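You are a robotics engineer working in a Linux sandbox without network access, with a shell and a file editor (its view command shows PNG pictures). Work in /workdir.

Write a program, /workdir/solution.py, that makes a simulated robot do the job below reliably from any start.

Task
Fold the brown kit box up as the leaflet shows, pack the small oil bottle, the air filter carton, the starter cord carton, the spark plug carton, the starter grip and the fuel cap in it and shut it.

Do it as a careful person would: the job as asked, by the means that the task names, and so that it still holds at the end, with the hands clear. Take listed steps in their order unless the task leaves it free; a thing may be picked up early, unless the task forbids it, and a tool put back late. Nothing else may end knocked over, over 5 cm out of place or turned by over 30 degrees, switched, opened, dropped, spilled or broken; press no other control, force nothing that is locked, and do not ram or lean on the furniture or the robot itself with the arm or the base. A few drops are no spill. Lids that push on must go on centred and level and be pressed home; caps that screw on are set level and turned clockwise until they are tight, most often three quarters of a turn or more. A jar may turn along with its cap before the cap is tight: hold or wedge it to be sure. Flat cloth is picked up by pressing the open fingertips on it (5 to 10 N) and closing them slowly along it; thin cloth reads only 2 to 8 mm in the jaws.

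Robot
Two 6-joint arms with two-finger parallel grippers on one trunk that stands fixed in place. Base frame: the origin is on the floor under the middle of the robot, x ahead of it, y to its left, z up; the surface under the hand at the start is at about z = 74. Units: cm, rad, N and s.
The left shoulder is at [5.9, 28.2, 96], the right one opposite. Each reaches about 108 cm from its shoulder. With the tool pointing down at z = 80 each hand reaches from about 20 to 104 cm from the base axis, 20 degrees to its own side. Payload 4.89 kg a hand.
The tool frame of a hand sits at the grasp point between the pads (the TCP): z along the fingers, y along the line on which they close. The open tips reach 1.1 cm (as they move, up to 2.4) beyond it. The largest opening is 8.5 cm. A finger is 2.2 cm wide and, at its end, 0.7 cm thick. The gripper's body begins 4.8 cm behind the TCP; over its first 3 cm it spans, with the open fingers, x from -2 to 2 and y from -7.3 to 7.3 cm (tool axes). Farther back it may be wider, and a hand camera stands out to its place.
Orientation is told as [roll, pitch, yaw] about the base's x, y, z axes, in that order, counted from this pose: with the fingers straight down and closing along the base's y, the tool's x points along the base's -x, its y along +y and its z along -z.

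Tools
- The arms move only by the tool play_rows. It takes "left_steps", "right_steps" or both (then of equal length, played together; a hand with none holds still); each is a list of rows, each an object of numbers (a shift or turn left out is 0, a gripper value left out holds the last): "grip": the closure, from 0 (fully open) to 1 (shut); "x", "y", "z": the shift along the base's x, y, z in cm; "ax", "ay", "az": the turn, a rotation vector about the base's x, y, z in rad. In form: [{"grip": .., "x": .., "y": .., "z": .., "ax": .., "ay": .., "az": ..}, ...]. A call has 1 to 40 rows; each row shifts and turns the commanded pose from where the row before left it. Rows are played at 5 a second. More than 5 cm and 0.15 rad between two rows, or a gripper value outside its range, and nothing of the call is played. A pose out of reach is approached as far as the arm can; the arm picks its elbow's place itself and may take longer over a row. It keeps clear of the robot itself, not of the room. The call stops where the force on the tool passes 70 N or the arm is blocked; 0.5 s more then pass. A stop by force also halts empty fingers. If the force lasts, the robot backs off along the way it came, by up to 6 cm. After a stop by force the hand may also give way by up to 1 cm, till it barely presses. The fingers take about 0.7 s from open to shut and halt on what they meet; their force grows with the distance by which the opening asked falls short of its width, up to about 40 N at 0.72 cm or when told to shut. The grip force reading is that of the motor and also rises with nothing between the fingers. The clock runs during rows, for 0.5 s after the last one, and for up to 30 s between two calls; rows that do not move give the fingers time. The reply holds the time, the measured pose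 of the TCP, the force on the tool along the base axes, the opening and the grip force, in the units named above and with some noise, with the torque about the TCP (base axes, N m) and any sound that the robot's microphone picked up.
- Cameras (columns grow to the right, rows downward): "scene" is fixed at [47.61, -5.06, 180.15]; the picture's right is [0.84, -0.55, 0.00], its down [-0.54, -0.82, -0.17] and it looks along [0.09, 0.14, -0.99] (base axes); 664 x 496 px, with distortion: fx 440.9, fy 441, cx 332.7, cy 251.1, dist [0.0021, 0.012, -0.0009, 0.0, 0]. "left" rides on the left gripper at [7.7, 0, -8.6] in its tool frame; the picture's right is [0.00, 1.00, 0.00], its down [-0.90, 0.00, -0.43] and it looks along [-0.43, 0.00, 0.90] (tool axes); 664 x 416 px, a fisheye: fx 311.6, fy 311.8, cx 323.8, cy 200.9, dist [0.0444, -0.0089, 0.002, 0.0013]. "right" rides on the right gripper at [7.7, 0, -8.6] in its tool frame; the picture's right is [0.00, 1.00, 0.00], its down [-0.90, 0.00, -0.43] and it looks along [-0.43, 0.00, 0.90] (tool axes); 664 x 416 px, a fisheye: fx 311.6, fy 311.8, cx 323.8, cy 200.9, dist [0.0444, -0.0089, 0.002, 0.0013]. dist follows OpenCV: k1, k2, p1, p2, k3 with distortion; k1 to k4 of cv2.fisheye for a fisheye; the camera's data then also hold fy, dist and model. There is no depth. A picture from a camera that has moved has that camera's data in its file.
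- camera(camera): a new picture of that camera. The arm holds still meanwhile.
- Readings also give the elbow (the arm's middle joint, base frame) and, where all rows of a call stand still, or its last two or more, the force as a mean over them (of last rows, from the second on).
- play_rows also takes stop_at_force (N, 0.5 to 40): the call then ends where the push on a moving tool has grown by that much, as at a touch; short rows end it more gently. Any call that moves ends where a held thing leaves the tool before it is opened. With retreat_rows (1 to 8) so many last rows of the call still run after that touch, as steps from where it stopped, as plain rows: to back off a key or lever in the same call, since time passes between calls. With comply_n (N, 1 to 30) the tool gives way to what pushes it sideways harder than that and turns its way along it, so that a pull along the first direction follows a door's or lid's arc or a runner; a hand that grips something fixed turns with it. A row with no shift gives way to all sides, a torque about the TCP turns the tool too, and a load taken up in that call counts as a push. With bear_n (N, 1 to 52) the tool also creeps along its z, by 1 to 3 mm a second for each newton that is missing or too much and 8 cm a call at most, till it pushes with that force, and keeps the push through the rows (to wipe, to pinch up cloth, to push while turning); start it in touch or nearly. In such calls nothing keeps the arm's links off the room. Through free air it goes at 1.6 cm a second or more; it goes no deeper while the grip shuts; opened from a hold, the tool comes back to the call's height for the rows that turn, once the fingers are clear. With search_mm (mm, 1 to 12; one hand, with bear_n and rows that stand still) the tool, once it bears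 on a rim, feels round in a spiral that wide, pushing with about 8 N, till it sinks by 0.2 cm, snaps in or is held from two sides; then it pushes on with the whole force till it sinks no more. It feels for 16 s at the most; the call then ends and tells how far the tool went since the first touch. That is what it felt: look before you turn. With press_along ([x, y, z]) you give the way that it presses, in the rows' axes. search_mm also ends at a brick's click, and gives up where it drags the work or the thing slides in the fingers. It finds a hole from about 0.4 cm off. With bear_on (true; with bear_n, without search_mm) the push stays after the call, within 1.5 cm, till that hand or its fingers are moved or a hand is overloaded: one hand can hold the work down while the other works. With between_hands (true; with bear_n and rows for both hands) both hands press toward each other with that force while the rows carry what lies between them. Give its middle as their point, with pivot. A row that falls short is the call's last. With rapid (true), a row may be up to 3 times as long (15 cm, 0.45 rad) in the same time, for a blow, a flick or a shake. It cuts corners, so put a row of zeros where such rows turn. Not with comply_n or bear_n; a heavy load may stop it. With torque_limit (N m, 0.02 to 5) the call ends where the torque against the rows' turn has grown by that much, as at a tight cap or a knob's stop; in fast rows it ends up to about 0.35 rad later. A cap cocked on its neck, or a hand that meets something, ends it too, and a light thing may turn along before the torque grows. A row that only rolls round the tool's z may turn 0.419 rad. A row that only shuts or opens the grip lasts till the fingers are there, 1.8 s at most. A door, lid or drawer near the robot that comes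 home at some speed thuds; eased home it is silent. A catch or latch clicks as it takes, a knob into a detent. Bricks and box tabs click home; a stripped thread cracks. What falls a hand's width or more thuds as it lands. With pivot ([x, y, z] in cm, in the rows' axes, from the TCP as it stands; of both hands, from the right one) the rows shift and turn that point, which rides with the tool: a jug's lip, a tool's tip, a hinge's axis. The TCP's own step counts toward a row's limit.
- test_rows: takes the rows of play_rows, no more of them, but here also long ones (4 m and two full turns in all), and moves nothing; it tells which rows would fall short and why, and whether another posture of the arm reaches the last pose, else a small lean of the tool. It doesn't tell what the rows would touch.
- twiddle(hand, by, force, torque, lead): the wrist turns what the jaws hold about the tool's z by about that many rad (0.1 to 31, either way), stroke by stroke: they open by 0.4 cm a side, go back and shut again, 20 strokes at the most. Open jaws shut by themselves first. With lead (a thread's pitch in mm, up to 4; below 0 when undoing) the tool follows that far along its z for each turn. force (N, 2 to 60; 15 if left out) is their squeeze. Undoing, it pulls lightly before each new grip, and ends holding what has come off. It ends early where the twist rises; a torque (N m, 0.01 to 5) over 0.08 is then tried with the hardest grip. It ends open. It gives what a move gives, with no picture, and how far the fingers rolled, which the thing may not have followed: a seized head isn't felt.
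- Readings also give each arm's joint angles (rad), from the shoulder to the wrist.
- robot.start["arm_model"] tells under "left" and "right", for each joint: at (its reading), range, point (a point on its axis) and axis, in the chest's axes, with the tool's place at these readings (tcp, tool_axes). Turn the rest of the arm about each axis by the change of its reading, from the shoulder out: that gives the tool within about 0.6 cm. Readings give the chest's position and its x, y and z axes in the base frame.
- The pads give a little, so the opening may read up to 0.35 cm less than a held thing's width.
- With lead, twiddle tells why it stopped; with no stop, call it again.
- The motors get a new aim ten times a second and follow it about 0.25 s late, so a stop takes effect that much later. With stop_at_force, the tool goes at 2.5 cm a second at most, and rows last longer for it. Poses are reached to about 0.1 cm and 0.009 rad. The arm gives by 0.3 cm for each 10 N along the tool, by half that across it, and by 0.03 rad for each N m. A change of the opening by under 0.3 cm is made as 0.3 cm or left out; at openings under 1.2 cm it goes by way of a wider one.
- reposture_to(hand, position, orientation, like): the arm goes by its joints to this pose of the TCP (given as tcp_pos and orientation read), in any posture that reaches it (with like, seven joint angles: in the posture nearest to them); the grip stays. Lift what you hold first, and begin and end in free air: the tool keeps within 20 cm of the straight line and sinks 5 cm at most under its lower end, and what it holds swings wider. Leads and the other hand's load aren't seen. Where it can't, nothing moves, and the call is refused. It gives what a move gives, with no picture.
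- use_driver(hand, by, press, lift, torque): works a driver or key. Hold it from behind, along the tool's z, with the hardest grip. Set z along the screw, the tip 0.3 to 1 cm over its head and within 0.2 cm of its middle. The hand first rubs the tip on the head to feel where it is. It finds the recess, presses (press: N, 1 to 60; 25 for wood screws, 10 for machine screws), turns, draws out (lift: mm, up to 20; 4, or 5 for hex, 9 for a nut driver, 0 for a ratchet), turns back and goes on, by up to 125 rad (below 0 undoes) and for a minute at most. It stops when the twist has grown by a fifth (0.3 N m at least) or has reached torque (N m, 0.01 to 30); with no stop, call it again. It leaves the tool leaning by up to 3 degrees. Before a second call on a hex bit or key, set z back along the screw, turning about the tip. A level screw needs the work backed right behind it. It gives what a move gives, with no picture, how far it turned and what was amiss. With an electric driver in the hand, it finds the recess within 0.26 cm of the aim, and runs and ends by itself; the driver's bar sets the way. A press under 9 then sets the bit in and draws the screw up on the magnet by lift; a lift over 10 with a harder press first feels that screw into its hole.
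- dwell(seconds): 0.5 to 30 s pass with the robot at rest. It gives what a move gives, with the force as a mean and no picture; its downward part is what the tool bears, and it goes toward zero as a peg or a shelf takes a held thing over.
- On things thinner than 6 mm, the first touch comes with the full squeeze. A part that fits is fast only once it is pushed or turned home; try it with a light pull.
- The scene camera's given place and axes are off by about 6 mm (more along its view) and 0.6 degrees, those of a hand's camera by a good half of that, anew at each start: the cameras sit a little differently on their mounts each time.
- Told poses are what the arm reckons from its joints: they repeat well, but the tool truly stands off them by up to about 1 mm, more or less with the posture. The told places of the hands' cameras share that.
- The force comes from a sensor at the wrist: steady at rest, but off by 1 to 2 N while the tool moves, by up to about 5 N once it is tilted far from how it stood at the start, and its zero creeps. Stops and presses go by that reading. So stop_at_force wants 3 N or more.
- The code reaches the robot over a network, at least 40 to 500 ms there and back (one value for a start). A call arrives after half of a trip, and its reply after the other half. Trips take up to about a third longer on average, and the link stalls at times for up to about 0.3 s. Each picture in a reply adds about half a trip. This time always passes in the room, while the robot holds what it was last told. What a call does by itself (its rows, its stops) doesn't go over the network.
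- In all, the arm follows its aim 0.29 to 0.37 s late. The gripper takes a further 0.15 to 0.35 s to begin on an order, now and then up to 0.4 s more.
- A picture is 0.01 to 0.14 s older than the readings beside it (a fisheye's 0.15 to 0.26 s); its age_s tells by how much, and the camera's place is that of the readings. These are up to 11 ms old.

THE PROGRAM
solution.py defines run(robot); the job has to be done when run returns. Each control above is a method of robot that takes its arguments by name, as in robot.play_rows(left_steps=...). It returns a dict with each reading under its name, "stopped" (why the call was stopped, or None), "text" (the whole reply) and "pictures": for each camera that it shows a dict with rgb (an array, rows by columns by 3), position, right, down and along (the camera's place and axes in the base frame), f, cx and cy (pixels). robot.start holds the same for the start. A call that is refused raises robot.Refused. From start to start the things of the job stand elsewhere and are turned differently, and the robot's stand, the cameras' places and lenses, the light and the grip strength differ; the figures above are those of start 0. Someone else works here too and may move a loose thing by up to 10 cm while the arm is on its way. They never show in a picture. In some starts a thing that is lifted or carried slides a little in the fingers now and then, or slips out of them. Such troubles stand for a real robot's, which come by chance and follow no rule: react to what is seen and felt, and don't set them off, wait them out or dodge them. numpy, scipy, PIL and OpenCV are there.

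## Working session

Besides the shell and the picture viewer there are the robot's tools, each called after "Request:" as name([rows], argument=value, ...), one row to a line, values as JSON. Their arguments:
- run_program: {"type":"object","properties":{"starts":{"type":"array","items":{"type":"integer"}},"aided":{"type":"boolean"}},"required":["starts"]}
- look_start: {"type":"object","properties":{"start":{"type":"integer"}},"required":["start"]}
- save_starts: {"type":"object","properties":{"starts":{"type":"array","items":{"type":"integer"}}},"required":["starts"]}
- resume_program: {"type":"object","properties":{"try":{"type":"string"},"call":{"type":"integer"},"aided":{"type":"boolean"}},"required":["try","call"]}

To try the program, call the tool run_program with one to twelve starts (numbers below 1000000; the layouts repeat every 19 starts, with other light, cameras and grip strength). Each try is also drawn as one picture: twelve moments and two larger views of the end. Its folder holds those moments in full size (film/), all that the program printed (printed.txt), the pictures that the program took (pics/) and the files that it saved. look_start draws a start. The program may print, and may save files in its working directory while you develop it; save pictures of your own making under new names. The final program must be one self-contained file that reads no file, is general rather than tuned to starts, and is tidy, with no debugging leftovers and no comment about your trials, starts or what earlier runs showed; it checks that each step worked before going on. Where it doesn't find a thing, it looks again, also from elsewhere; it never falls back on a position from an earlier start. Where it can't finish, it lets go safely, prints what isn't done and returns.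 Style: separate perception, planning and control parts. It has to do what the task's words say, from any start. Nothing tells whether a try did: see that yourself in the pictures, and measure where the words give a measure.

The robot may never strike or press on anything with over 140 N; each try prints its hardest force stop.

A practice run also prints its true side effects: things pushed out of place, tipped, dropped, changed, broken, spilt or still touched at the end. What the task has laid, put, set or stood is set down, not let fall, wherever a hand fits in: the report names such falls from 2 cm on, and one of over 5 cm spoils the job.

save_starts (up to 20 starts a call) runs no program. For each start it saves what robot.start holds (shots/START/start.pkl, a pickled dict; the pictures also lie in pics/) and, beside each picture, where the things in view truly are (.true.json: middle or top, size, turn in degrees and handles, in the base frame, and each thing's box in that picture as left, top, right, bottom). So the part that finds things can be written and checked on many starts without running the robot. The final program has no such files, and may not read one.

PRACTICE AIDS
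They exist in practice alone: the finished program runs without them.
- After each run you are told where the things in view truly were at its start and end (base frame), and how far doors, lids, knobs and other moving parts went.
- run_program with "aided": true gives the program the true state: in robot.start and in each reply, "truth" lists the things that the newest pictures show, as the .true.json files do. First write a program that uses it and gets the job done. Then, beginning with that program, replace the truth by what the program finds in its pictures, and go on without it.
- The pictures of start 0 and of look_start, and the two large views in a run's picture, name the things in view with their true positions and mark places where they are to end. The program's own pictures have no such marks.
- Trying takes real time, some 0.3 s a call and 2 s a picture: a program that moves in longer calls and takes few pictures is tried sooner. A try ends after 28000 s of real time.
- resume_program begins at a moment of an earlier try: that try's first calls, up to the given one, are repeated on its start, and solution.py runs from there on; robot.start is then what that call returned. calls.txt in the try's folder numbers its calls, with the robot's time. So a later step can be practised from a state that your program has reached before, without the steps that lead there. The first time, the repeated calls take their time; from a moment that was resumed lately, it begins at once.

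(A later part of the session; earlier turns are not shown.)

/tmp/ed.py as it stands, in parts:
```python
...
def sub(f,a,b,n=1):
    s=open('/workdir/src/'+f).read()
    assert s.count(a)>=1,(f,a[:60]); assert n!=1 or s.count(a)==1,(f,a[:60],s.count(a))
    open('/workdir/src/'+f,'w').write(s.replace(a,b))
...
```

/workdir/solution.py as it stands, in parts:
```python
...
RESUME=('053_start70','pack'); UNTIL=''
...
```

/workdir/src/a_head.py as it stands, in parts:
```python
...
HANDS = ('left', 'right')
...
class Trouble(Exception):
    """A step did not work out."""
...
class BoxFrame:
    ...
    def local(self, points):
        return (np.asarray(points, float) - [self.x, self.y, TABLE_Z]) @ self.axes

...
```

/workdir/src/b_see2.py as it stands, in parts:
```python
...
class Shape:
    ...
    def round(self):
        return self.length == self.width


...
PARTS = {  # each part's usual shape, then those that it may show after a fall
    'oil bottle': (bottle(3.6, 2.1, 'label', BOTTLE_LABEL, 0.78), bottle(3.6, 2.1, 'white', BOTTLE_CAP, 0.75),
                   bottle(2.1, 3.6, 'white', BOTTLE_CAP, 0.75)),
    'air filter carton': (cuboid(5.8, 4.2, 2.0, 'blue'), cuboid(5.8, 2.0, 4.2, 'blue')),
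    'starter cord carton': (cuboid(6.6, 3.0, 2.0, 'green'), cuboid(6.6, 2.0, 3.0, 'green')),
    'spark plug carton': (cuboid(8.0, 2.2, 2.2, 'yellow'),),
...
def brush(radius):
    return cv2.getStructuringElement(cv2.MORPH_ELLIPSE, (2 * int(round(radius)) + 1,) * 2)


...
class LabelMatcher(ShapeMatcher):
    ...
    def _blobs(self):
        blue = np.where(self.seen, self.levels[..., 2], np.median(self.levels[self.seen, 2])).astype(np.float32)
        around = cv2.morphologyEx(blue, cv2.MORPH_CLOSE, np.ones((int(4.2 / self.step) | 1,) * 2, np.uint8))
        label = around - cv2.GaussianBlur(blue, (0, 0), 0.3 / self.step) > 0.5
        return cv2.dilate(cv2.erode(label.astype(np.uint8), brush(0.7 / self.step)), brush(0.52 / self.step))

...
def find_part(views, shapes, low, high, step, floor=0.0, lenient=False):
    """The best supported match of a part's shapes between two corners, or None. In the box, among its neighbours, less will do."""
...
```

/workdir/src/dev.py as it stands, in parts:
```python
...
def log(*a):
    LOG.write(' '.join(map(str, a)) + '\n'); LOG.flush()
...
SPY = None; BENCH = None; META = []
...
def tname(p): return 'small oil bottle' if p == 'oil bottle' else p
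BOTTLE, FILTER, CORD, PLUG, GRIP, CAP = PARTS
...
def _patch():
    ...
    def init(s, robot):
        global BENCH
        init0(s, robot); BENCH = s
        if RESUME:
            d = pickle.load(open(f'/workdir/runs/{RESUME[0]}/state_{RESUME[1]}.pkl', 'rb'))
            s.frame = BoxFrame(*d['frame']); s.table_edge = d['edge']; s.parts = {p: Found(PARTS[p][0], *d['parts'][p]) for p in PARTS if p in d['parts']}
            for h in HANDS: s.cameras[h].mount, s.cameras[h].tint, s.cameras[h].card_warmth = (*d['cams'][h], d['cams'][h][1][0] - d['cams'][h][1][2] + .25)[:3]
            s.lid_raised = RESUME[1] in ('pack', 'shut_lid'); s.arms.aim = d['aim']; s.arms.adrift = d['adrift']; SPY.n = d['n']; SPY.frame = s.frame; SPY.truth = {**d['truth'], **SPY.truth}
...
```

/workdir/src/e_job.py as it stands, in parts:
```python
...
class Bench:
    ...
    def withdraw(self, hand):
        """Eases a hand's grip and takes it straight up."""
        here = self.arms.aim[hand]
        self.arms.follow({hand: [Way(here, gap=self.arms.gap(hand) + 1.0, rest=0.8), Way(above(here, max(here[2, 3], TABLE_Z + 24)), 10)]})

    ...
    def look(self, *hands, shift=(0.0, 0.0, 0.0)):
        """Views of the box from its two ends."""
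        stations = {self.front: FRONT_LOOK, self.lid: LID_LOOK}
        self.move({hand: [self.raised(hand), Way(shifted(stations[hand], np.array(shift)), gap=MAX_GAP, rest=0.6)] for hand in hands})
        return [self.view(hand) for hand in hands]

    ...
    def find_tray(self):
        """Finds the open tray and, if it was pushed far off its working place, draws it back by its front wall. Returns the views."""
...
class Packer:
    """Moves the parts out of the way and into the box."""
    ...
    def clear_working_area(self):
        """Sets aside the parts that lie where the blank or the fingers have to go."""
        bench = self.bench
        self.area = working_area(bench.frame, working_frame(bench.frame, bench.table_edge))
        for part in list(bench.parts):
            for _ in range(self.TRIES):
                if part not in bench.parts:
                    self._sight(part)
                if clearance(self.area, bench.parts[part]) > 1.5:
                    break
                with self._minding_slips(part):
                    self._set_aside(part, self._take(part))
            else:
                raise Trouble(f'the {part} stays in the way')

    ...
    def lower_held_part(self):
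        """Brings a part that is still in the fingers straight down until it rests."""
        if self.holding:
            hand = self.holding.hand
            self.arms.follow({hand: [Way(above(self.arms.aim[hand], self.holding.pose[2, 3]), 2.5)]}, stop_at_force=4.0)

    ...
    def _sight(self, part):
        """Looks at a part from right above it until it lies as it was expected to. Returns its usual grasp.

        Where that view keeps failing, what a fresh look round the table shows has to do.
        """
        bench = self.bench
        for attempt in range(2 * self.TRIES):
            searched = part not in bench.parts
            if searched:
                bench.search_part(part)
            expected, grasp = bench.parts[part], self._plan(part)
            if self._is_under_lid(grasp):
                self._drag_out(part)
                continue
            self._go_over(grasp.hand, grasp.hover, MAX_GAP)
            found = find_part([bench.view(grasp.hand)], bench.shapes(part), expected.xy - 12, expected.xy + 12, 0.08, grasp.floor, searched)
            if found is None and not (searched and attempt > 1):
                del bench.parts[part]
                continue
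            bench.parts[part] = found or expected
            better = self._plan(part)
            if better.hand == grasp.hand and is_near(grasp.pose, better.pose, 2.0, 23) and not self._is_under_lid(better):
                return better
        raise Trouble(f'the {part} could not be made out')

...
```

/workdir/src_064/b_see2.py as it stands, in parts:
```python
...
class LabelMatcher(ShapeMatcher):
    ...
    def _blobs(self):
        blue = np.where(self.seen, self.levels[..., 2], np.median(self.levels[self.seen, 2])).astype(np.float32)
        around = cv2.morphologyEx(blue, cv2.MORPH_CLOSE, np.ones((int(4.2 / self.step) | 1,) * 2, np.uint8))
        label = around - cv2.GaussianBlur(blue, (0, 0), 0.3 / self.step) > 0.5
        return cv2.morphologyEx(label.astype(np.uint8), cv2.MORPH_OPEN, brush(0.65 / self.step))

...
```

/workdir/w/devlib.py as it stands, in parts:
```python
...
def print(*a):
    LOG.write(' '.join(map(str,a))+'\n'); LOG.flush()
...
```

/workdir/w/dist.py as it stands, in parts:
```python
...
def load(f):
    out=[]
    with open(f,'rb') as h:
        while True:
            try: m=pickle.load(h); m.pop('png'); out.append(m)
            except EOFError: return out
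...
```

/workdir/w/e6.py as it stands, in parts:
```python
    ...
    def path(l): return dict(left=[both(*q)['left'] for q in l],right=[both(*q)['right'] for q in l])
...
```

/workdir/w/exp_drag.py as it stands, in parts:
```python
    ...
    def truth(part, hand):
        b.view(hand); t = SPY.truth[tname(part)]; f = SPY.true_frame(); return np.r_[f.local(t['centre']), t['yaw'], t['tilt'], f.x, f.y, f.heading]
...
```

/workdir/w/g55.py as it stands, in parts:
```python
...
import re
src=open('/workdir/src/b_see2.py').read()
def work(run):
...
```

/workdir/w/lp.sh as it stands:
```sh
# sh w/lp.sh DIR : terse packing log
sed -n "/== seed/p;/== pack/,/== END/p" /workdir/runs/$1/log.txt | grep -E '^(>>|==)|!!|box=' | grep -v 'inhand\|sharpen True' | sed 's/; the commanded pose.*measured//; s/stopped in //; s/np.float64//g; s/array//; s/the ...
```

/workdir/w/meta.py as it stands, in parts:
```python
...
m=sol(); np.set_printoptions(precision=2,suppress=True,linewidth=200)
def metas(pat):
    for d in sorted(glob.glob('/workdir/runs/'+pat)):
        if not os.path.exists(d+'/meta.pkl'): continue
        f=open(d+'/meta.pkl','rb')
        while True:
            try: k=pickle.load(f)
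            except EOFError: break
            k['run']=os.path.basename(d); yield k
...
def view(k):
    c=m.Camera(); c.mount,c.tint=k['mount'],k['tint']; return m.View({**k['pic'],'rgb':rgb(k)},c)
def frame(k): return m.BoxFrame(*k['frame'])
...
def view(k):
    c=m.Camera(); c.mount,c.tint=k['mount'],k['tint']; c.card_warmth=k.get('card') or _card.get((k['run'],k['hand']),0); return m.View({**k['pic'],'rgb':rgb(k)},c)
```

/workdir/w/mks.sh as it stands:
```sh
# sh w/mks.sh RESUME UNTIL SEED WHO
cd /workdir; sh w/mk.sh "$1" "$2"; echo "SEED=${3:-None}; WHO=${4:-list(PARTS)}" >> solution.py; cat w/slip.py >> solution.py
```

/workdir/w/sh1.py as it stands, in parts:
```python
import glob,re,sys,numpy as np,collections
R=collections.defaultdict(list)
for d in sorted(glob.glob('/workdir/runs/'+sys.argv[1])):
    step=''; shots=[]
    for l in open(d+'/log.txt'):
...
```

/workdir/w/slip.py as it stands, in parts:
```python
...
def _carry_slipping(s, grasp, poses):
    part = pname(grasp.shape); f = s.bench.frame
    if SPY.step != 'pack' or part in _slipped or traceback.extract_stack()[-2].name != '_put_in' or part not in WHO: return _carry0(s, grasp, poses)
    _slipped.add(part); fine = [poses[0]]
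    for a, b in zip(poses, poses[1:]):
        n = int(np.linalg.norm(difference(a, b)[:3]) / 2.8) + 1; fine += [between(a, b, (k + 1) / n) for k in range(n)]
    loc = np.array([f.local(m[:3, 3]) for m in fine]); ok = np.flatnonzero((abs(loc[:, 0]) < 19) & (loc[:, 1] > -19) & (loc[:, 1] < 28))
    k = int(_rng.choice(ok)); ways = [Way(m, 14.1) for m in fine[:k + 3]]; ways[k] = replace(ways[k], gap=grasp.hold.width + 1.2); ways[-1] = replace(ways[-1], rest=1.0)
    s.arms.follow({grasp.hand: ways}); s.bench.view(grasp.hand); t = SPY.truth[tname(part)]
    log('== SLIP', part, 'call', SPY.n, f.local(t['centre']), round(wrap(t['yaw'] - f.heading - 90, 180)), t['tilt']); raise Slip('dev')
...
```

View /workdir/w/r.png

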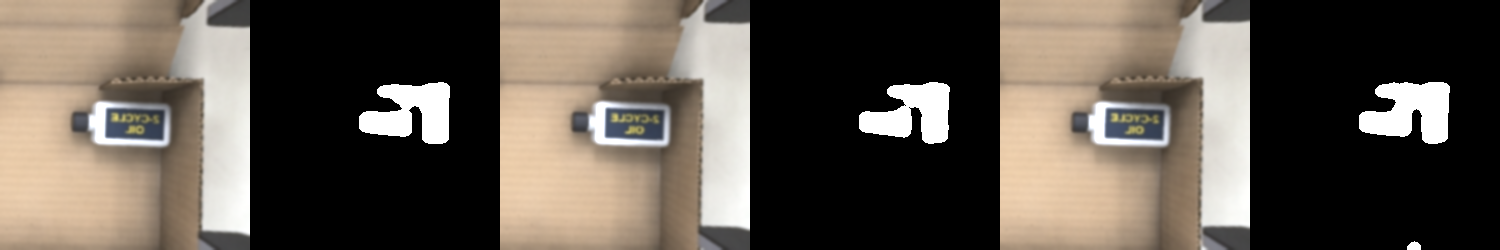

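```bash
cd /workdir; cat > w/t3.py <<'P'
from meta import *
from multiprocessing import Pool
def job(k):
    t=k['truth'].get('small oil bottle'); xy=np.array(t['centre'][:2]); fl=.3 if t['centre'][2]>75.2 else 0
    f=m.find_part([view(k)],m.PARTS['oil bottle'][:1],xy-8,xy+8,.16 if k['by'][-2]=='look_round' or k['by'][-1]=='look_round' else .08,fl)
    return k['step'],None if f is None else (float(np.linalg.norm(f.xy-xy)),f.match)
K=[k for pat in ('063_*','067_*') for k in metas(pat) if 'small oil bottle' in k['truth'] and k['tint'] is not None]
S=[]
for r in sorted({k['run'] for k in K}):
    ks=[k for k in K if k['run']==r]; last=ks[-1]
    tint={k['hand']:(k['tint'],k['mount']) for k in ks}
    S+=[{**k,'tint':tint[k['hand']][0],'mount':tint[k['hand']][1]} for k in ks if k['step']=='survey' or (k['step']=='pack' and 'look' in k['by'] and k['truth']['small oil bottle']['centre'][2]>75.2)]
R=Pool(8).map(job,S)
for st in ('survey','pack'):
    r=[x[1] for x in R if x[0]==st]; print(st,len(r),'found',sum(x is not None and x[0]<1.2 for x in r),'wrong',sum(x is not None and x[0]>=1.2 for x in r))
P
python w/t3.py; python - <<'P'
import sys; sys.path.insert(0,'/workdir/w')
from ed import *
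sub('b_see2.py',"return cv2.dilate(cv2.erode(label.astype(np.uint8), brush(0.7 / self.step)), brush(0.52 / self.step))","return cv2.morphologyEx(label.astype(np.uint8), cv2.MORPH_OPEN, brush(0.65 / self.step))")
sub('b_see2.py',"label = around - cv2.GaussianBlur(blue, (0, 0), 0.3 / self.step) > 0.5","label = (around - cv2.GaussianBlur(blue, (0, 0), 0.3 / self.step) > 0.5) & (around - blue > 0.35)")
P
python w/t3.py; python w/t2.py
```

```text
survey 90 found 52 wrong 1
pack 204 found 193 wrong 0
survey 90 found 53 wrong 1
pack 204 found 204 wrong 0
59 [('068_start70', 142, (0.3, 0.8)), ('068_start70', 155, (0.3, 0.81)), ('068_start70', 168, (0.3, 0.79)), ('068_start70', 181, (0.3, 0.8)), ('068_start70', 194, (0.3, 0.8)), ('068_start70', 207, (0.3, 0.8)), ('068_start70', 220, (0.3, 0.79)), ('068_start70', 233, (0.3, 0.8))]
```

```bash
cd /workdir; head -1 runs/068_start70/log.txt; python - <<'P'
import sys; sys.path.insert(0,'/workdir/w')
from ed import *
sub('dev.py',"""            d = pickle.load(open(f'/workdir/runs/{RESUME[0]}/state_{RESUME[1]}.pkl', 'rb'))
""","""            import glob
            ds = [(f, pickle.load(open(f, 'rb'))) for r in RESUME[0].split() for f in sorted(glob.glob(f'/workdir/runs/{r}/state_{RESUME[1]}.pkl'))]
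            name, d = min(ds, key=lambda k: sum(np.linalg.norm(k[1]['aim'][h][:3, 3] - s.arms.aim[h][:3, 3]) for h in HANDS)); log('== resume', name)
""")
P
sh w/mks.sh "('053_* 063_*','pack')" ""
```

```text
/workdir/runs/068_start70
```

Request:
resume_program(try="053_start70", call=124, aided=true)

```text
start 70: the program ran to its end; ended at 694 s after 156 calls; force stops 0; side effects: air filter carton was let fall 3 cm into its place; picture: runs/069_start70/film.png
truly, at the start (base frame, cm): brown kit box middle [55.4, 10.7, 74.1], turned 169.0 degrees; small oil bottle middle [66.2, -25.4, 75.0], turned -119.0 degrees; brown kit box inside top [55.3, 10.6, 74.3], turned 169.0 degrees; air filter carton middle [61.3, 36.6, 75.0], turned 173.0 degrees; starter cord carton middle [78.8, 43.3, 75.0], turned 60.0 degrees; spark plug carton middle [51.5, 37.2, 75.1], turned 164.0 degrees; starter grip middle [82.2, -32.2, 74.9], turned -67.0 degrees; fuel cap middle [57.7, -36.4, 75.0], turned 24.0 degrees; brown kit box inner wall middle [58.7, 26.9, 74.1], turned to -0.0 degrees (shut 90.0, open 0.0); brown kit box wall top middle [58.1, 24.1, 74.1], turned to -0.0 degrees (shut 90.0, open 0.0); brown kit box front wall middle [57.5, 21.3, 74.1], turned to -0.0 degrees (shut 90.0, open 0.0); brown kit box left front ear middle [70.5, 18.7, 74.1], turned to -0.0 degrees (shut 90.0, open 0.0); brown kit box left lid wing middle [63.1, -12.5, 74.1], turned to 0.0 degrees (shut 90.0, open 0.0); brown kit box right front ear middle [44.6, 23.9, 74.1], turned to -0.0 degrees (shut 90.0, open 0.0); brown kit box lid flap middle [49.3, -19.3, 74.1], turned to 0.0 degrees (shut 90.0, open 0.0); brown kit box left side middle [68.3, 8.1, 74.1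], turned to 0.0 degrees (shut 90.0, open 0.0)
truly, at the end (base frame, cm): brown kit box middle [52.9, 7.7, 74.1], turned -179.0 degrees; small oil bottle middle [57.9, 4.8, 75.3], turned -179.0 degrees; brown kit box inside top [52.9, 7.6, 74.3], turned -179.0 degrees; air filter carton middle [51.7, 15.4, 80.4], turned 179.0 degrees; starter cord carton middle [78.8, 43.3, 75.0], turned 60.0 degrees; spark plug carton middle [51.5, 37.2, 75.1], turned 164.0 degrees; starter grip middle [82.2, -32.2, 74.9], turned -67.0 degrees; fuel cap middle [57.7, -36.4, 75.0], turned 24.0 degrees; brown kit box wall top middle [52.7, 15.6, 79.3], turned to 90.1 degrees (shut 90.0, open 0.0); brown kit box inner wall middle [52.7, 15.2, 76.7], turned to 89.1 degrees (shut 90.0, open 0.0); brown kit box front wall middle [52.7, 15.9, 76.7], turned to 89.4 degrees (shut 90.0, open 0.0); brown kit box right front ear middle [44.9, 15.4, 76.7], turned to 89.6 degrees (shut 90.0, open 0.0); brown kit box right side middle [42.2, 7.5, 76.7], turned to 89.2 degrees (shut 90.0, open 0.0); brown kit box right back ear middle [45.2, -0.3, 76.7], turned to 89.3 degrees (shut 90.0, open 0.0); brown kit box left side middle [63.5, 8.0, 76.7], turned to 90.0 degrees (shut 90.0, open 0.0); brown kit box lid flap middle [53.4, -17.5, 87.8], turned to 48.9 degrees (shut 90.0, open 0.0)
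truly, parts that move: brown kit box inner wall turns from 90 (shut) to 0 (open) degrees: -0 at the start, -0 to 89.1 on the way, 89.1 at the end; brown kit box wall top turns from 90 (shut) to 0 (open) degrees: -0 at the start, -0 to 90.1 on the way, 90.1 at the end; brown kit box front wall turns from 90 (shut) to 0 (open) degrees: -0 at the start, -0 to 89.4 on the way, 89.4 at the end; brown kit box left front ear turns from 90 (shut) to 0 (open) degrees: -0 at the start, -0 to 89.6 on the way, 89.6 at the end; brown kit box left lid wing turns from 90 (shut) to 0 (open) degrees: 0 at the start, 0 to 96.8 on the way, 96.8 at the end; brown kit box right front ear turns from 90 (shut) to 0 (open) degrees: -0 at the start, -0 to 89.6 on the way, 89.6 at the end; brown kit box lid flap turns from 90 (shut) to 0 (open) degrees: 0 at the start, 0 to 48.9 on the way, 48.9 at the end; brown kit box left side turns from 90 (shut) to 0 (open) degrees: 0 at the start, 0 to 90 on the way, 90 at the end
Stopped because the air filter carton could not be made out. Not done: packing, shutting the lid.
```

Request:
resume_program(try="063_start75", call=113, aided=true)

```text
start 75: the program ran to its end; ended at 993 s after 333 calls; force stops 0; side effects: kit cap was dropped, not set down; kit oil was dropped, not set down; small oil bottle was let fall 9 cm into its place; fuel cap was let fall 10 cm into its place; picture: runs/070_start75/film.png
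truly, at the start (base frame, cm): brown kit box middle [69.0, 6.2, 74.1], turned 175.0 degrees; small oil bottle middle [70.5, -35.7, 75.0], turned 114.0 degrees; brown kit box inside top [69.0, 6.0, 74.3], turned 175.0 degrees; air filter carton middle [70.9, 35.7, 75.0], turned 154.0 degrees; starter cord carton middle [59.3, 51.8, 75.0], turned -42.0 degrees; spark plug carton middle [89.4, 43.6, 75.1], turned 46.0 degrees; starter grip middle [87.1, -21.6, 74.9], turned -12.0 degrees; fuel cap middle [87.7, -34.8, 75.0], turned -120.0 degrees; brown kit box inner wall middle [70.3, 22.6, 74.1], turned to -0.0 degrees (shut 90.0, open 0.0); brown kit box wall top middle [70.1, 19.7, 74.1], turned to -0.0 degrees (shut 90.0, open 0.0); brown kit box lid flap middle [66.5, -24.4, 74.1], turned to 0.0 degrees (shut 90.0, open 0.0); brown kit box front wall middle [69.8, 16.9, 74.1], turned to -0.0 degrees (shut 90.0, open 0.0); brown kit box right front ear middle [56.7, 18.0, 74.1], turned to -0.0 degrees (shut 90.0, open 0.0); brown kit box lid middle [67.3, -14.7, 74.1], turned to 0.0 degrees (shut 90.0, open 0.0); brown kit box left front ear middle [83.0, 15.8, 74.1], turned to -0.0 degrees (shut 90.0, open 0.0); brown kit box left lid wing middle [79.4, -16.0, 74.1], turned to 0.0 degrees (shut 90.0, open 0.0)
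truly, at the end (base frame, cm): brown kit box middle [63.4, 6.3, 74.1], turned 179.0 degrees; small oil bottle middle [67.6, 2.1, 76.1], turned 5.0 degrees; brown kit box inside top [63.4, 6.2, 74.3], turned 179.0 degrees; air filter carton middle [57.3, 3.9, 75.3], turned 179.0 degrees; starter cord carton middle [69.4, 9.2, 75.8], turned 89.0 degrees; spark plug carton middle [61.9, 8.5, 75.4], turned -91.0 degrees; starter grip middle [57.5, 9.9, 75.8], turned 89.0 degrees; fuel cap middle [76.3, 1.2, 75.0], turned -162.0 degrees; brown kit box left lid wing middle [73.1, -11.8, 83.1], turned to 94.8 degrees (shut 90.0, open 0.0); brown kit box left side middle [74.1, 6.1, 76.7], turned to 89.2 degrees (shut 90.0, open 0.0); brown kit box left back ear middle [71.1, -1.9, 76.7], turned to 84.4 degrees (shut 90.0, open 0.0); brown kit box lid middle [63.1, -12.4, 81.3], turned to -0.3 degrees (shut 90.0, open 0.0); brown kit box wall top middle [63.6, 14.2, 79.3], turned to 89.5 degrees (shut 90.0, open 0.0); brown kit box lid flap middle [62.9, -19.0, 87.6], turned to 48.9 degrees (shut 90.0, open 0.0); brown kit box back wall middle [63.2, -3.9, 75.6], turned to 34.2 degrees (shut 90.0, open 0.0); brown kit box inner wall middle [63.5, 13.8, 76.8], turned to 89.7 degrees (shut 90.0, open 0.0)
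truly, parts that move: brown kit box inner wall turns from 90 (shut) to 0 (open) degrees: -0 at the start, -0 to 109.3 on the way, 89.7 at the end; brown kit box wall top turns from 90 (shut) to 0 (open) degrees: -0 at the start, -0 to 97.6 on the way, 89.5 at the end; brown kit box lid flap turns from 90 (shut) to 0 (open) degrees: 0 at the start, 0 to 56.2 on the way, 48.9 at the end; brown kit box front wall turns from 90 (shut) to 0 (open) degrees: -0 at the start, -0 to 90.4 on the way, 89.4 at the end; brown kit box right front ear turns from 90 (shut) to 0 (open) degrees: -0 at the start, -46.3 to 157.5 on the way, 89.6 at the end; brown kit box lid turns from 90 (shut) to 0 (open) degrees: 0 at the start, -0.3 to 0.2 on the way, -0.3 at the end; brown kit box left front ear turns from 90 (shut) to 0 (open) degrees: -0 at the start, -53.1 to 160.1 on the way, 89.6 at the end; brown kit box left lid wing turns from 90 (shut) to 0 (open) degrees: 0 at the start, 0 to 164.4 on the way, 94.8 at the end
Stopped because the fuel cap could not be made out. Not done: packing, shutting the lid.
```

Request:
resume_program(try="063_start79", call=114, aided=true)

```text
start 79: the program ran to its end; ended at 858 s after 265 calls; force stops 0; side effects: kit oil was dropped, not set down; kit cap was dropped, not set down; small oil bottle was let fall 9 cm into its place; fuel cap was let fall 9 cm into its place; picture: runs/071_start79/film.png
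truly, at the start (base frame, cm): brown kit box middle [63.8, 0.4, 74.1], turned 175.0 degrees; small oil bottle middle [67.3, -43.8, 75.0], turned -121.0 degrees; brown kit box inside top [63.8, 0.2, 74.3], turned 175.0 degrees; air filter carton middle [61.5, 29.9, 75.0], turned -140.0 degrees; starter cord carton middle [76.8, 22.8, 75.0], turned 122.0 degrees; spark plug carton middle [50.1, 30.6, 75.1], turned 68.0 degrees; starter grip middle [83.0, -34.8, 74.9], turned 67.0 degrees; fuel cap middle [51.3, -42.6, 75.0], turned -44.0 degrees; brown kit box lid flap middle [61.1, -30.2, 74.1], turned to 0.0 degrees (shut 90.0, open 0.0); brown kit box lid middle [61.9, -20.4, 74.1], turned to 0.0 degrees (shut 90.0, open 0.0); brown kit box right lid wing middle [49.8, -19.7, 74.1], turned to 0.0 degrees (shut 90.0, open 0.0); brown kit box inner wall middle [65.2, 16.8, 74.1], turned to -0.0 degrees (shut 90.0, open 0.0); brown kit box wall top middle [65.0, 14.0, 74.1], turned to -0.0 degrees (shut 90.0, open 0.0); brown kit box front wall middle [64.7, 11.1, 74.1], turned to -0.0 degrees (shut 90.0, open 0.0); brown kit box right front ear middle [51.6, 12.3, 74.1], turned to -0.0 degrees (shut 90.0, open 0.0); brown kit box left lid wing middle [74.0, -21.8, 74.1], turned to 0.0 degrees (shut 90.0, open 0.0)
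truly, at the end (base frame, cm): brown kit box wall top middle [59.1, 8.3, 79.3], turned to 90.1 degrees (shut 90.0, open 0.0); brown kit box lid middle [58.9, -0.1, 79.2], turned to 90.5 degrees (shut 90.0, open 0.0); brown kit box lid flap middle [59.1, 7.5, 77.0], turned to 89.7 degrees (shut 90.0, open 0.0); brown kit box inner wall middle [59.1, 7.9, 76.7], turned to 89.1 degrees (shut 90.0, open 0.0); brown kit box front wall middle [59.1, 8.6, 76.7], turned to 89.4 degrees (shut 90.0, open 0.0); brown kit box back wall middle [58.7, -7.8, 76.7], turned to 89.9 degrees (shut 90.0, open 0.0); brown kit box right lid wing middle [48.8, 0.5, 77.2], turned to 93.8 degrees (shut 90.0, open 0.0); brown kit box right side middle [48.2, 0.7, 76.7], turned to 89.2 degrees (shut 90.0, open 0.0); brown kit box left side middle [69.6, 0.1, 76.7], turned to 89.2 degrees (shut 90.0, open 0.0); box leaflet middle [96.6, 6.5, 87.3], turned -106.0 degrees
truly, parts that move: brown kit box lid flap turns from 90 (shut) to 0 (open) degrees: 0 at the start, 0 to 118.5 on the way, 89.7 at the end; brown kit box lid turns from 90 (shut) to 0 (open) degrees: 0 at the start, -0.4 to 90.5 on the way, 90.5 at the end; brown kit box right lid wing turns from 90 (shut) to 0 (open) degrees: 0 at the start, 0 to 164 on the way, 93.8 at the end; brown kit box inner wall turns from 90 (shut) to 0 (open) degrees: -0 at the start, -0 to 109.4 on the way, 89.1 at the end; brown kit box wall top turns from 90 (shut) to 0 (open) degrees: -0 at the start, -0 to 97.7 on the way, 90.1 at the end; brown kit box front wall turns from 90 (shut) to 0 (open) degrees: -0 at the start, -0 to 90.5 on the way, 89.4 at the end; brown kit box right front ear turns from 90 (shut) to 0 (open) degrees: -0 at the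 start, -42.6 to 159.1 on the way, 89.6 at the end; brown kit box left lid wing turns from 90 (shut) to 0 (open) degrees: 0 at the start, 0 to 165.4 on the way, 95.5 at the end
The box is folded, packed and shut.
```

```bash
cd /workdir; for r in 069_start70 070_start75 071_start79; do echo "#### $r"; sh w/lp.sh $r 120 | uniq | grep -v 'box=.*lf=\|lf=.*box=' | head -75; done
```

```text
#### 069_start70
== seed 73352
== pack call 124 t 370 err(0.3,0.1,0.3) 
#125 374s L(-0.1,-9.1,28.1) F(-0,0,-1) g8.5/0 R(-0.0,19.5,27.8) F(-0,-0,-0) g8.5/0 lf=49 rlw=99 llw=97 wt=90 fw=89 iw=89
>> find oil bottle -0.1,-0.3,0/0.97 (([-15.07, 35.85, 1. ]), 60, 0)
>> grasps 8 (Hold(3.6, -0.7, 0.0, 0.0), 5.2)
#134 394s R(-17.4,10.8,12.5) F(-1,0,-0) g4.8/0 !! heard: thud ls=90 lfe=90
== SLIP oil bottle call 135 [-16.93 17.39 1. ] 20 0
>> find oil bottle NONE (([-16.96, 17.41, 1. ]), 20, 0)
>> find oil bottle#1 -0.3,-0.5,0/0.99 (([-16.96, 17.41, 1. ]), 20, 0)
>> find oil bottle#0 -0.2,-0.3,0/0.94 (([-16.96, 17.41, 1. ]), 20, 0)
>> grasps 0 []
>> drag oil bottle [[ -0.18 0.74 -0.64]
>> find oil bottle#0 -0.2,-0.3,0/0.96 (([-16.97, 26.25, 1. ]), 21, 0)
>> grasps 0 []
>> drag oil bottle [[ -0.69 0.73 0. ]
#181 504s R(-16.9,26.6,4.5) F(-1,0,0) g0.0/26 !! row 8 (right hand): touch; the commanded 
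>> find oil bottle#1 -0.2,-0.3,0/1.00 (([-19.96, 26.28, 1. ]), 22, 0)
>> grasps 8 (Hold(3.6, -0.7, 0.0, 0.0), 5.2)
#206 564s R(-5.4,3.0,3.2) F(-1,1,-0) g3.6/27 !! row 22 (right hand): touch; the commanded 
>> find oil bottle#0 -0.1,-0.3,0/0.88 (([-4.98, 3. , 1.3 ]), 0, 0)
>> find air filter -0.1,0.3,0/0.94 (([ -9.17, -28.71, 1. ]), -8, 0)
>> grasps 16 (Hold(4.2, 0.0, 0.0, 0.0), 5.8)
== SLIP air filter call 219 [ 0.95 -7.75 6.4 ] -2 0
>> find air filter NONE (([ 0.9 , -7.75, 6.4 ]), -3, 0)
>> find air filter#0 0.7,0.7,-88/0.81 (([ 0.9 , -7.75, 6.4 ]), -3, 0)
>> find air filter#0 -1.9,-2.9,-88/0.79 (([ 0.9 , -7.75, 6.4 ]), -3, 0)
>> find air filter#0 2.7,-1.4,-89/0.79 (([ 0.9 , -7.75, 6.4 ]), -3, 0)
>> find air filter#0 -2.6,-2.1,-88/0.77 (([ 0.9 , -7.75, 6.4 ]), -3, 0)
>> find air filter#0 2.9,-1.8,-88/0.79 (([ 0.9 , -7.75, 6.4 ]), -3, 0)
>> find air filter#0 -0.7,-1.7,-90/0.67 (([ 0.9 , -7.75, 6.4 ]), -3, 0)
>> find air filter#0 0.5,-1.8,-88/0.67 (([ 0.9 , -7.75, 6.4 ]), -3, 0)
>> find air filter#0 -1.6,-1.7,-88/0.77 (([ 0.9 , -7.75, 6.4 ]), -3, 0)
>> find air filter#0 2.6,-1.9,-88/0.78 (([ 0.9 , -7.75, 6.4 ]), -3, 0)
>> find air filter#0 -2.4,-1.9,-89/0.77 (([ 0.9 , -7.75, 6.4 ]), -3, 0)
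>> find air filter#0 2.9,-1.8,-89/0.79 (([ 0.9 , -7.75, 6.4 ]), -3, 0)
>> find air filter#0 -2.6,-2.1,-89/0.76 (([ 0.9 , -7.75, 6.4 ]), -3, 0)
>> find air filter#0 2.8,-1.8,-89/0.79 (([ 0.9 , -7.75, 6.4 ]), -3, 0)
>> find air filter#0 -2.6,-2.1,-89/0.77 (([ 0.9 , -7.75, 6.4 ]), -3, 0)
>> find air filter#0 2.8,-1.7,-88/0.79 (([ 0.9 , -7.75, 6.4 ]), -3, 0)
#### 070_start75
== seed 41194
== pack call 113 t 326 err(0.2,0.0,-0.3) 
#114 331s L(0.1,-8.9,28.0) F(0,1,-0) g8.5/0 R(0.0,19.5,27.9) F(0,-1,1) g8.5/0 lf=49 rlw=95 llw=95 wt=90 iw=90 fw=89 rfe=
>> find oil bottle -0.0,0.1,0/0.96 (([-7.78, 41.88, 1. ]), -65, 0)
>> grasps 8 (Hold(3.6, -0.7, 0.0, 0.0), 5.2)
== SLIP oil bottle call 124 [-6.37 6.39 2.1 ] 6 90
>> find oil bottle#2 0.2,0.2,3/0.90 (([-6.37, 6.38, 2.1 ]), 6, 90)
>> find oil bottle#2 -0.2,0.0,0/0.86 (([-6.37, 6.38, 2.1 ]), 6, 90)
>> hold 0.9 [-3.7 -0.6 15.4]
#136 379s R(-6.1,6.4,6.3) F(0,-0,1) g0.0/22 !! row 15 (right hand): touch; the commanded 
>> find oil bottle#2 0.2,-0.1,-1/1.00 (([-4.27, 4.14, 2.1 ]), 6, 90)
>> find oil bottle#2 0.1,0.0,0/0.99 (([-4.27, 4.14, 2.1 ]), 6, 90)
>> find air filter 0.0,0.0,0/0.96 (([ -6.87, -29.52, 1. ]), -25, 0)
>> grasps 16 (Hold(4.2, 0.0, 0.0, 0.0), 5.8)
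#151 418s L(6.2,2.5,11.0) F(0,-0,0) g5.4/0 !! heard: thud 
== SLIP air filter call 152 [ 4.08 -2.69 1.3 ] -7 0
>> find air filter#1 0.0,-0.8,1/0.91 (([ 4.09, -2.72, 1.3 ]), -7, 0)
>> find air filter#0 0.1,0.1,0/0.94 (([ 4.09, -2.72, 1.3 ]), -7, 0)
>> stray air filter None
>> find air filter#0 0.1,0.1,0/0.94 (([ 4.09, -2.72, 1.3 ]), -7, 0)
>> grasps 6 (Hold(5.8, 0.0, 0.0, 90), 7.4)
>> find air filter NONE (([ 6.65, -30.55, 1. ]), -7, 0)
>> find air filter#0 0.1,0.1,0/0.96 (([ 6.65, -30.55, 1. ]), -7, 0)
>> find air filter#0 0.1,0.1,0/0.95 (([ 6.65, -30.55, 1. ]), -7, 0)
>> grasps 16 (Hold(4.2, 0.0, 0.0, 0.0), 5.8)
>> find air filter#1 0.1,0.3,-1/0.89 (([6.18, 2.51, 1.3 ]), 0, 0)
>> find starter cord 0.1,-0.0,0/0.93 (([ 4.98, -45.42, 1. ]), -41, 0)
>> grasps 16 (Hold(3.0, 0.0, 0.0, 0.0), 4.6)
== SLIP starter cord call 200 [ 1.06 -12.09 1.5 ] -28 90
>> find starter cord NONE (([ 1.08, -12.1 , 1.5 ]), -28, 90)
>> find starter cord#1 0.2,0.0,0/0.89 (([ 1.08, -12.1 , 1.5 ]), -28, 90)
>> find starter cord#1 0.1,0.0,-1/0.89 (([ 1.08, -12.1 , 1.5 ]), -28, 90)
>> grasps 0 []
>> drag starter cord [[ 1. 0.02 0. ]
#224 558s L(0.9,-12.1,5.4) F(0,0,1) g0.0/18 !! row 7 (left hand): touch; the commanded p 
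>> find starter cord#1 0.2,0.3,1/0.91 (([ -0.35, -14.59, 1.5 ]), -28, 90)
>> grasps 15 (Hold(2.0, 0.0, 0.0, 0.0), 3.6)
>> find starter cord#1 0.2,0.1,0/0.93 (([-5.89, -3.03, 1.8 ]), -90, 90)
>> find spark plug -0.0,0.1,0/0.94 (([-25.2 , -37.82, 1.1 ]), 47, 0)
>> grasps 10 (Hold(2.2, 0.0, 0.0, 0.0), 3.8)
#261 639s L(-2.6,-12.3,11.0) F(-0,1,0) g3.4/0 !! heard: thud 
== SLIP spark plug call 262 [ -4.99 -18.12 1.1 ] -28 0
>> find spark plug NONE (([ -4.98, -18.1 , 1.1 ]), -28, 0)
>> find spark plug 0.1,0.1,0/0.91 (([ -4.98, -18.1 , 1.1 ]), -28, 0)
>> grasps 10 (Hold(2.2, 0.0, 0.0, 0.0), 3.8)
#289 686s L(1.6,-2.2,3.3) F(-0,-0,1) g2.2/27 !! row 19 (left hand): touch; the commanded 
>> find spark plug 0.0,-0.2,2/0.82 (([ 1.58, -2.15, 1.4 ]), -90, 0)
>> find starter grip -0.2,0.2,0/0.90 (([-24.25, 27.41, 0.9 ]), -11, 0)
>> grasps 10 (Hold(3.0, 0.0, 0.0, 0.0), 4.6)
#301 714s R(-17.5,11.0,12.5) F(1,0,0) g4.2/0 !! heard: thud 
== SLIP starter grip call 302 [-17.43 17.25 1.5 ] 12 90
>> find starter grip NONE (([-17.39, 17.28, 1.5 ]), 12, 90)
>> find starter grip#1 -0.6,-0.1,0/0.85 (([-17.39, 17.28, 1.5 ]), 12, 90)
>> grasps 0 []
>> drag starter grip [[ -0.21 0.74 -0.64]
>> find starter grip#1 -0.4,-0.3,0/0.86 (([-20.27, 28.16, 1.5 ]), 36, 90)
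>> grasps 16 (Hold(1.8, 0.0, 0.0, 0.0), 3.4)
#348 808s R(-17.5,11.4,12.4) F(0,-0,0) g1.1/0 !! row 12 (right hand): the held thing left the toolheard: thud 
>> find starter grip NONE (([-17.69, 17.58, 1.5 ]), 65, 90)
>> find starter grip#1 -0.2,-0.3,0/0.87 (([-17.69, 17.58, 1.5 ]), 65, 90)
>> find starter grip#1 -0.2,-0.4,0/0.86 (([-17.69, 17.58, 1.5 ]), 65, 90)
>> grasps 4 (Hold(1.8, 1.1, 0.0, 0.0), 3.4)
>> find starter grip NONE (([-16.83, 33.56, 1.5 ]), 65, 90)
>> find starter grip#1 -0.2,-0.4,0/0.85 (([-16.83, 33.56, 1.5 ]), 65, 90)
>> find starter grip#1 -0.2,-0.4,0/0.86 (([-16.83, 33.56, 1.5 ]), 65, 90)
>> grasps 16 (Hold(1.8, 0.0, 0.0, 0.0), 3.4)
>> find starter grip#1 -0.2,-0.6,-1/0.72 (([ 6.01, -3.45, 1.8 ]), -90, 90)
>> find fuel cap -0.1,0.1,0/0.95 (([-25.06, 40.65, 1. ]), 61, 0)
>> grasps 24 (Hold(4.1, 0.0, 0.0, 0), 5.699999999999999)
#405 925s R(-8.7,2.2,12.5) F(1,-0,0) g5.3/0 !! heard: thud 
== SLIP fuel cap call 406 [-12.96 4.88 1. ] 19 0
>> find fuel cap NONE (([-12.92, 4.86, 1. ]), 19, 0)
>> find fuel cap#1 0.3,-0.2,71/0.86 (([-12.92, 4.86, 1. ]), 19, 0)
>> find fuel cap#0 -0.0,0.0,0/0.96 (([-12.92, 4.86, 1. ]), 19, 0)
>> find fuel cap#1 0.2,-0.2,72/0.86 (([-12.92, 4.86, 1. ]), 19, 0)
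#### 071_start79
== seed 75728
== pack call 114 t 328 err(0.3,0.2,-0.3) 
#115 334s L(-0.1,-9.0,28.0) F(-0,1,-0) g8.5/0 R(0.0,19.5,28.0) F(-0,-1,0) g8.5/0 lf=49 rlw=95 llw=96 wt=90 iw=89 fw=89 r
>> find oil bottle -0.0,-0.2,1/0.97 (([-9.32, 43.83, 1. ]), 60, 0)
>> grasps 8 (Hold(3.6, -0.7, 0.0, 0.0), 5.2)
#124 355s R(-5.3,3.0,12.5) F(0,-0,0) g4.8/0 ls=89 lfe=90 box=(58.8, 0.4, 74.1, 179.0, 0)
== SLIP oil bottle call 125 [-6.17 3.79 1.3 ] -2 0
>> find oil bottle#0 -0.0,-0.1,0/0.85 (([-6.09, 3.8 , 1.3 ]), -2, 0)
>> find oil bottle#0 -0.2,-0.1,0/0.88 (([-6.09, 3.8 , 1.3 ]), -2, 0)
>> hold 0.9 [-3.1 -0.3 14.1]
#137 383s R(-5.9,3.9,4.8) F(-0,-0,0) g0.0/32 !! row 14 (right hand): touch; the commanded fw=89
#139 388s L(8.6,-13.7,10.0) F(-2,2,0) g0.0/32 box=(58.8, 0.5, 74.1, 179.0, 0)
>> find oil bottle#0 -0.1,-0.1,0/0.90 (([-3.59, 2.16, 1.3 ]), -3, 0)
>> find oil bottle#1 -0.2,0.0,-1/0.99 (([-3.59, 2.16, 1.3 ]), -3, 0)
>> stray oil bottle None
>> find oil bottle#1 -0.1,-0.0,0/0.98 (([-3.59, 2.16, 1.3 ]), -3, 0)
>> grasps 8 (Hold(3.6, -0.7, 0.0, 0.0), 5.2)
>> find oil bottle#0 0.0,-0.2,1/0.88 (([-4.79, 3.05, 1.3 ]), 0, 0)
>> find air filter 0.0,-0.0,1/0.97 (([ -2.01, -29.7 , 1. ]), 41, 0)
>> grasps 16 (Hold(4.2, 0.0, 0.0, 0.0), 5.8)
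>> find air filter -0.0,0.0,0/0.96 (([ 5.02, -26.35, 1. ]), 44, 0)
>> find air filter -0.0,0.0,0/0.97 (([ 5.02, -26.35, 1. ]), 44, 0)
>> grasps 13 (Hold(4.2, 0.0, 0.0, 0.0), 5.8)
== SLIP air filter call 178 [ 5.44 -12.94 1. ] 24 0
>> find air filter NONE (([ 5.41, -12.94, 1. ]), 24, 0)
>> find air filter#0 -0.0,-0.0,1/0.95 (([ 5.41, -12.94, 1. ]), 24, 0)
>> find air filter#0 0.0,0.0,0/0.95 (([ 5.41, -12.94, 1. ]), 24, 0)
>> grasps 4 (Hold(5.8, 0.0, 0.0, 90), 7.4)
>> find air filter NONE (([ -0.33, -31.67, 1. ]), 24, 0)
>> find air filter#0 -0.0,0.0,0/0.96 (([ -0.33, -31.67, 1. ]), 24, 0)
>> find air filter#0 -0.0,-0.0,0/0.96 (([ -0.33, -31.67, 1. ]), 24, 0)
>> grasps 16 (Hold(4.2, 0.0, 0.0, 0.0), 5.8)
>> find air filter#1 0.0,0.2,0/0.89 (([6.02, 2.57, 1.3 ]), 0, 0)
>> find starter cord 0.1,-0.2,0/0.93 (([-17.48, -22.91, 1. ]), -57, 0)
>> grasps 16 (Hold(3.0, 0.0, 0.0, 0.0), 4.6)
== SLIP starter cord call 236 [ -5.12 -15.76 1. ] -60 180
>> find starter cord NONE (([ -5.09, -15.79, 1. ]), -60, 180)
>> find starter cord#0 0.1,-0.3,0/0.94 (([ -5.09, -15.79, 1. ]), -60, 180)
>> find starter cord#0 0.1,-0.2,0/0.94 (([ -5.09, -15.79, 1. ]), -60, 180)
>> grasps 14 (Hold(3.0, 0.0, 0.0, 0.0), 4.6)
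>> find starter cord#0 0.1,-0.4,0/0.94 (([-5.99, -3.07, 1.3 ]), 89, 180)
>> find spark plug -0.1,-0.3,0/0.93 (([ 9.36, -30.17, 1.1 ]), 69, 0)
>> grasps 10 (Hold(2.2, 0.0, 0.0, 0.0), 3.8)
== SLIP spark plug call 276 [ 5.25 -15.15 1.1 ] 80 0
>> find spark plug NONE (([ 5.27, -15.16, 1.1 ]), 80, 0)
>> find spark plug -0.0,-0.2,0/0.91 (([ 5.27, -15.16, 1.1 ]), 80, 0)
>> grasps 10 (Hold(2.2, 0.0, 0.0, 0.0), 3.8)
>> find spark plug -0.1,-0.4,1/0.82 (([ 1.58, -2.4 , 1.4 ]), -90, 0)
>> find starter grip 0.1,-0.1,0/0.87 (([-24.93, 34.53, 0.9 ]), 68, 0)
>> grasps 10 (Hold(3.0, 0.0, 0.0, 0.0), 4.6)
#315 727s R(-17.6,13.5,12.5) F(-0,-1,-0) g4.2/0 !! heard: thud 
== SLIP starter grip call 316 [-20.97 18.01 0.9 ] -61 0
>> find starter grip NONE (([-20.92, 18.04, 0.9 ]), -61, 0)
>> find starter grip#0 0.3,-0.2,1/0.86 (([-20.92, 18.04, 0.9 ]), -61, 0)
>> find starter grip#0 0.2,-0.2,1/0.86 (([-20.92, 18.04, 0.9 ]), -61, 0)
>> grasps 8 (Hold(3.0, 0.0, 0.0, 0.0), 4.6)
#343 780s R(6.0,-3.0,3.2) F(0,-0,1) g3.0/31 !! row 22 (right hand): touch; the commanded 
>> find starter grip#0 -0.1,0.1,0/0.79 (([ 6.02, -3.35, 1.2 ]), -90, 0)
>> find fuel cap 0.0,-0.1,0/0.97 (([ 6.7 , 42.97, 1. ]), -43, 0)
>> grasps 24 (Hold(4.1, 0.0, 0.0, 0), 5.699999999999999)
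== SLIP fuel cap call 356 [-1.8 -2.31 1.3 ] -75 0
>> find fuel cap#0 -0.1,0.0,0/0.95 (([-1.82, -2.3 , 1.3 ]), -75, 0)
>> find oil bottle#0 -0.1,-0.2,0/0.86 (([-4.83, 3.04, 1.3 ]), 0, 0)
>> find air filter#0 -0.2,0.3,-4/0.91 (([5.98, 2.55, 1.3 ]), 0, 0)
>> find starter cord#0 0.0,-0.3,1/0.94 (([-6.01, -3.09, 1.3 ]), 89, 180)
>> find spark plug -0.2,-0.5,1/0.81 (([ 1.58, -2.44, 1.4 ]), -90, 0)
>> find starter grip#0 -0.1,0.3,1/0.79 (([ 6. , -3.35, 1.2 ]), -90, 0)
>> find fuel cap#0 -0.1,0.0,0/0.95 (([-1.82, -2.3 , 1.3 ]), -75, 0)
== shut_lid call 360 t 816 err(-0.0,0.3,-0.1) lf=49 rlw=95 llw=96 wt=90 iw=89 fw=89 rfe=90 bw=34 rbe=88 lbe=87 rs=89 ls=
>> hold 0.6 [-1.3 0.3 8.5]
#366 836s L(-0.0,-12.8,10.6) F(-0,1,1) g0.0/33 R(-0.0,5.7,6.8) F(1,1,2) g8.3/1 lid=65 box=(58.8, 0.6, 74.1, 179.0, 0)
#371 844s L(0.0,-9.7,8.7) F(0,2,0) g0.0/32 !! row 4 (right hand): the held thing left the tool lf=92 lid=83 bw=87
```

```bash
cd /workdir; python - <<'P'
import sys; sys.path.insert(0,'/workdir/w')
from ed import *
sub('e_job.py','''        bench = self.bench
        for attempt in range(2 * self.TRIES):
''','''        bench, looks = self.bench, []
        for attempt in range(2 * self.TRIES):
''')
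sub('e_job.py','''            bench.parts[part] = found or expected
''','''            looks.append(found or expected)
            bench.parts[part] = max((look for look in looks if np.linalg.norm(look.xy - looks[-1].xy) < 1.0), key=lambda look: look.match)
''')
s=open('/workdir/w/slip.py').read()
s=s.replace("(abs(loc[:, 0]) < 19) & (loc[:, 1] > -19) & (loc[:, 1] < 28)","(abs(loc[:, 0]) < 16) & (loc[:, 1] > -17) & (loc[:, 1] < 12)")
s+='''
_pack1 = Packer._pack
def _pack_on(s, part):
    t0 = s.arms.readings['t']
    try: r = _pack1(s, part); out = 'ok'
    except Trouble as e:
        out = 'FAILED ' + str(e)[:80]; s.lower_held_part(); s.holding = None; s.bench.withdraw('left'); s.bench.withdraw('right'); s.bench.parts.pop(part, None); r = s.bench.find_tray()
    t = SPY.truth[tname(part)]; log('== RESULT', part, out, round(s.arms.readings['t'] - t0), 's', s.bench.frame.local(t['centre']), t['tilt'])
    if part == CAP and out != 'ok' or FAILS and part == CAP: raise Trouble('dev end')
    if out != 'ok': FAILS.append(part)
    return r
FAILS = []
Packer._pack = _pack_on
'''
open('/workdir/w/slip.py','w').write(s)
P
sh w/mks.sh "('053_* 063_*','pack')" ""; cat > w/ls.sh <<'P'
for r in "$@"; do for d in /workdir/runs/${r}_*; do echo "## $(basename $d)"; grep -E '^== (seed|SLIP|RESULT|FAIL|CRASH|END)|>> resquare' $d/log.txt | sed 's/ carton//; s/  */ /g' | cut -c4-120; done; done
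P
```

```text
(no output)
```

Request:
resume_program(try="053_start70", call=124, aided=true)

```text
start 70: the program ran to its end; ended at 1123 s after 339 calls; force stops 0; side effects: kit cap was dropped, not set down; starter cord carton was let fall 4 cm into its place; fuel cap was let fall 6 cm into its place; picture: runs/072_start70/film.png
truly, at the start (base frame, cm): brown kit box middle [55.4, 10.7, 74.1], turned 169.0 degrees; small oil bottle middle [66.2, -25.4, 75.0], turned -119.0 degrees; brown kit box inside top [55.3, 10.6, 74.3], turned 169.0 degrees; air filter carton middle [61.3, 36.6, 75.0], turned 173.0 degrees; starter cord carton middle [78.8, 43.3, 75.0], turned 60.0 degrees; spark plug carton middle [51.5, 37.2, 75.1], turned 164.0 degrees; starter grip middle [82.2, -32.2, 74.9], turned -67.0 degrees; fuel cap middle [57.7, -36.4, 75.0], turned 24.0 degrees; brown kit box inner wall middle [58.7, 26.9, 74.1], turned to -0.0 degrees (shut 90.0, open 0.0); brown kit box wall top middle [58.1, 24.1, 74.1], turned to -0.0 degrees (shut 90.0, open 0.0); brown kit box front wall middle [57.5, 21.3, 74.1], turned to -0.0 degrees (shut 90.0, open 0.0); brown kit box left front ear middle [70.5, 18.7, 74.1], turned to -0.0 degrees (shut 90.0, open 0.0); brown kit box left lid wing middle [63.1, -12.5, 74.1], turned to 0.0 degrees (shut 90.0, open 0.0); brown kit box right front ear middle [44.6, 23.9, 74.1], turned to -0.0 degrees (shut 90.0, open 0.0); brown kit box lid flap middle [49.3, -19.3, 74.1], turned to 0.0 degrees (shut 90.0, open 0.0); brown kit box left side middle [68.3, 8.1, 74.1], turned to 0.0 degrees (shut 90.0, open 0.0)
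truly, at the end (base frame, cm): brown kit box middle [51.3, 7.8, 74.1], turned -180.0 degrees; small oil bottle middle [63.3, 2.7, 78.0], turned -18.0 degrees; brown kit box inside top [51.3, 7.7, 74.3], turned -180.0 degrees; air filter carton middle [45.4, 5.1, 75.3], turned -179.0 degrees; starter cord carton middle [57.3, 10.9, 75.3], turned -89.0 degrees; spark plug carton middle [49.8, 10.0, 75.4], turned 90.0 degrees; starter grip middle [45.4, 10.8, 75.2], turned -90.0 degrees; fuel cap middle [53.8, 9.8, 75.3], turned -45.0 degrees; brown kit box lid flap middle [51.5, -17.6, 87.5], turned to 48.8 degrees (shut 90.0, open 0.0); brown kit box lid middle [51.4, -11.0, 81.2], turned to -0.6 degrees (shut 90.0, open 0.0); brown kit box right lid wing middle [41.5, -10.2, 83.0], turned to 98.7 degrees (shut 90.0, open 0.0); brown kit box left lid wing middle [61.4, -10.1, 83.0], turned to 96.7 degrees (shut 90.0, open 0.0); brown kit box wall top middle [51.3, 15.7, 79.3], turned to 90.0 degrees (shut 90.0, open 0.0); brown kit box front wall middle [51.3, 16.0, 76.7], turned to 89.4 degrees (shut 90.0, open 0.0); brown kit box inner wall middle [51.3, 15.3, 76.7], turned to 89.2 degrees (shut 90.0, open 0.0); brown kit box back wall middle [51.4, -2.4, 75.6], turned to 33.8 degrees (shut 90.0, open 0.0)
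truly, parts that move: brown kit box inner wall turns from 90 (shut) to 0 (open) degrees: -0 at the start, -0 to 89.2 on the way, 89.2 at the end; brown kit box wall top turns from 90 (shut) to 0 (open) degrees: -0 at the start, -0 to 90.1 on the way, 90 at the end; brown kit box front wall turns from 90 (shut) to 0 (open) degrees: -0 at the start, -0 to 89.5 on the way, 89.4 at the end; brown kit box left front ear turns from 90 (shut) to 0 (open) degrees: -0 at the start, -0 to 89.6 on the way, 89.6 at the end; brown kit box left lid wing turns from 90 (shut) to 0 (open) degrees: 0 at the start, 0 to 96.8 on the way, 96.7 at the end; brown kit box right front ear turns from 90 (shut) to 0 (open) degrees: -0 at the start, -0 to 89.6 on the way, 89.6 at the end; brown kit box lid flap turns from 90 (shut) to 0 (open) degrees: 0 at the start, 0 to 48.9 on the way, 48.8 at the end; brown kit box left side turns from 90 (shut) to 0 (open) degrees: 0 at the start, 0 to 91.5 on the way, 91.4 at the end
Stopped because dev end. Not done: packing, shutting the lid.
```

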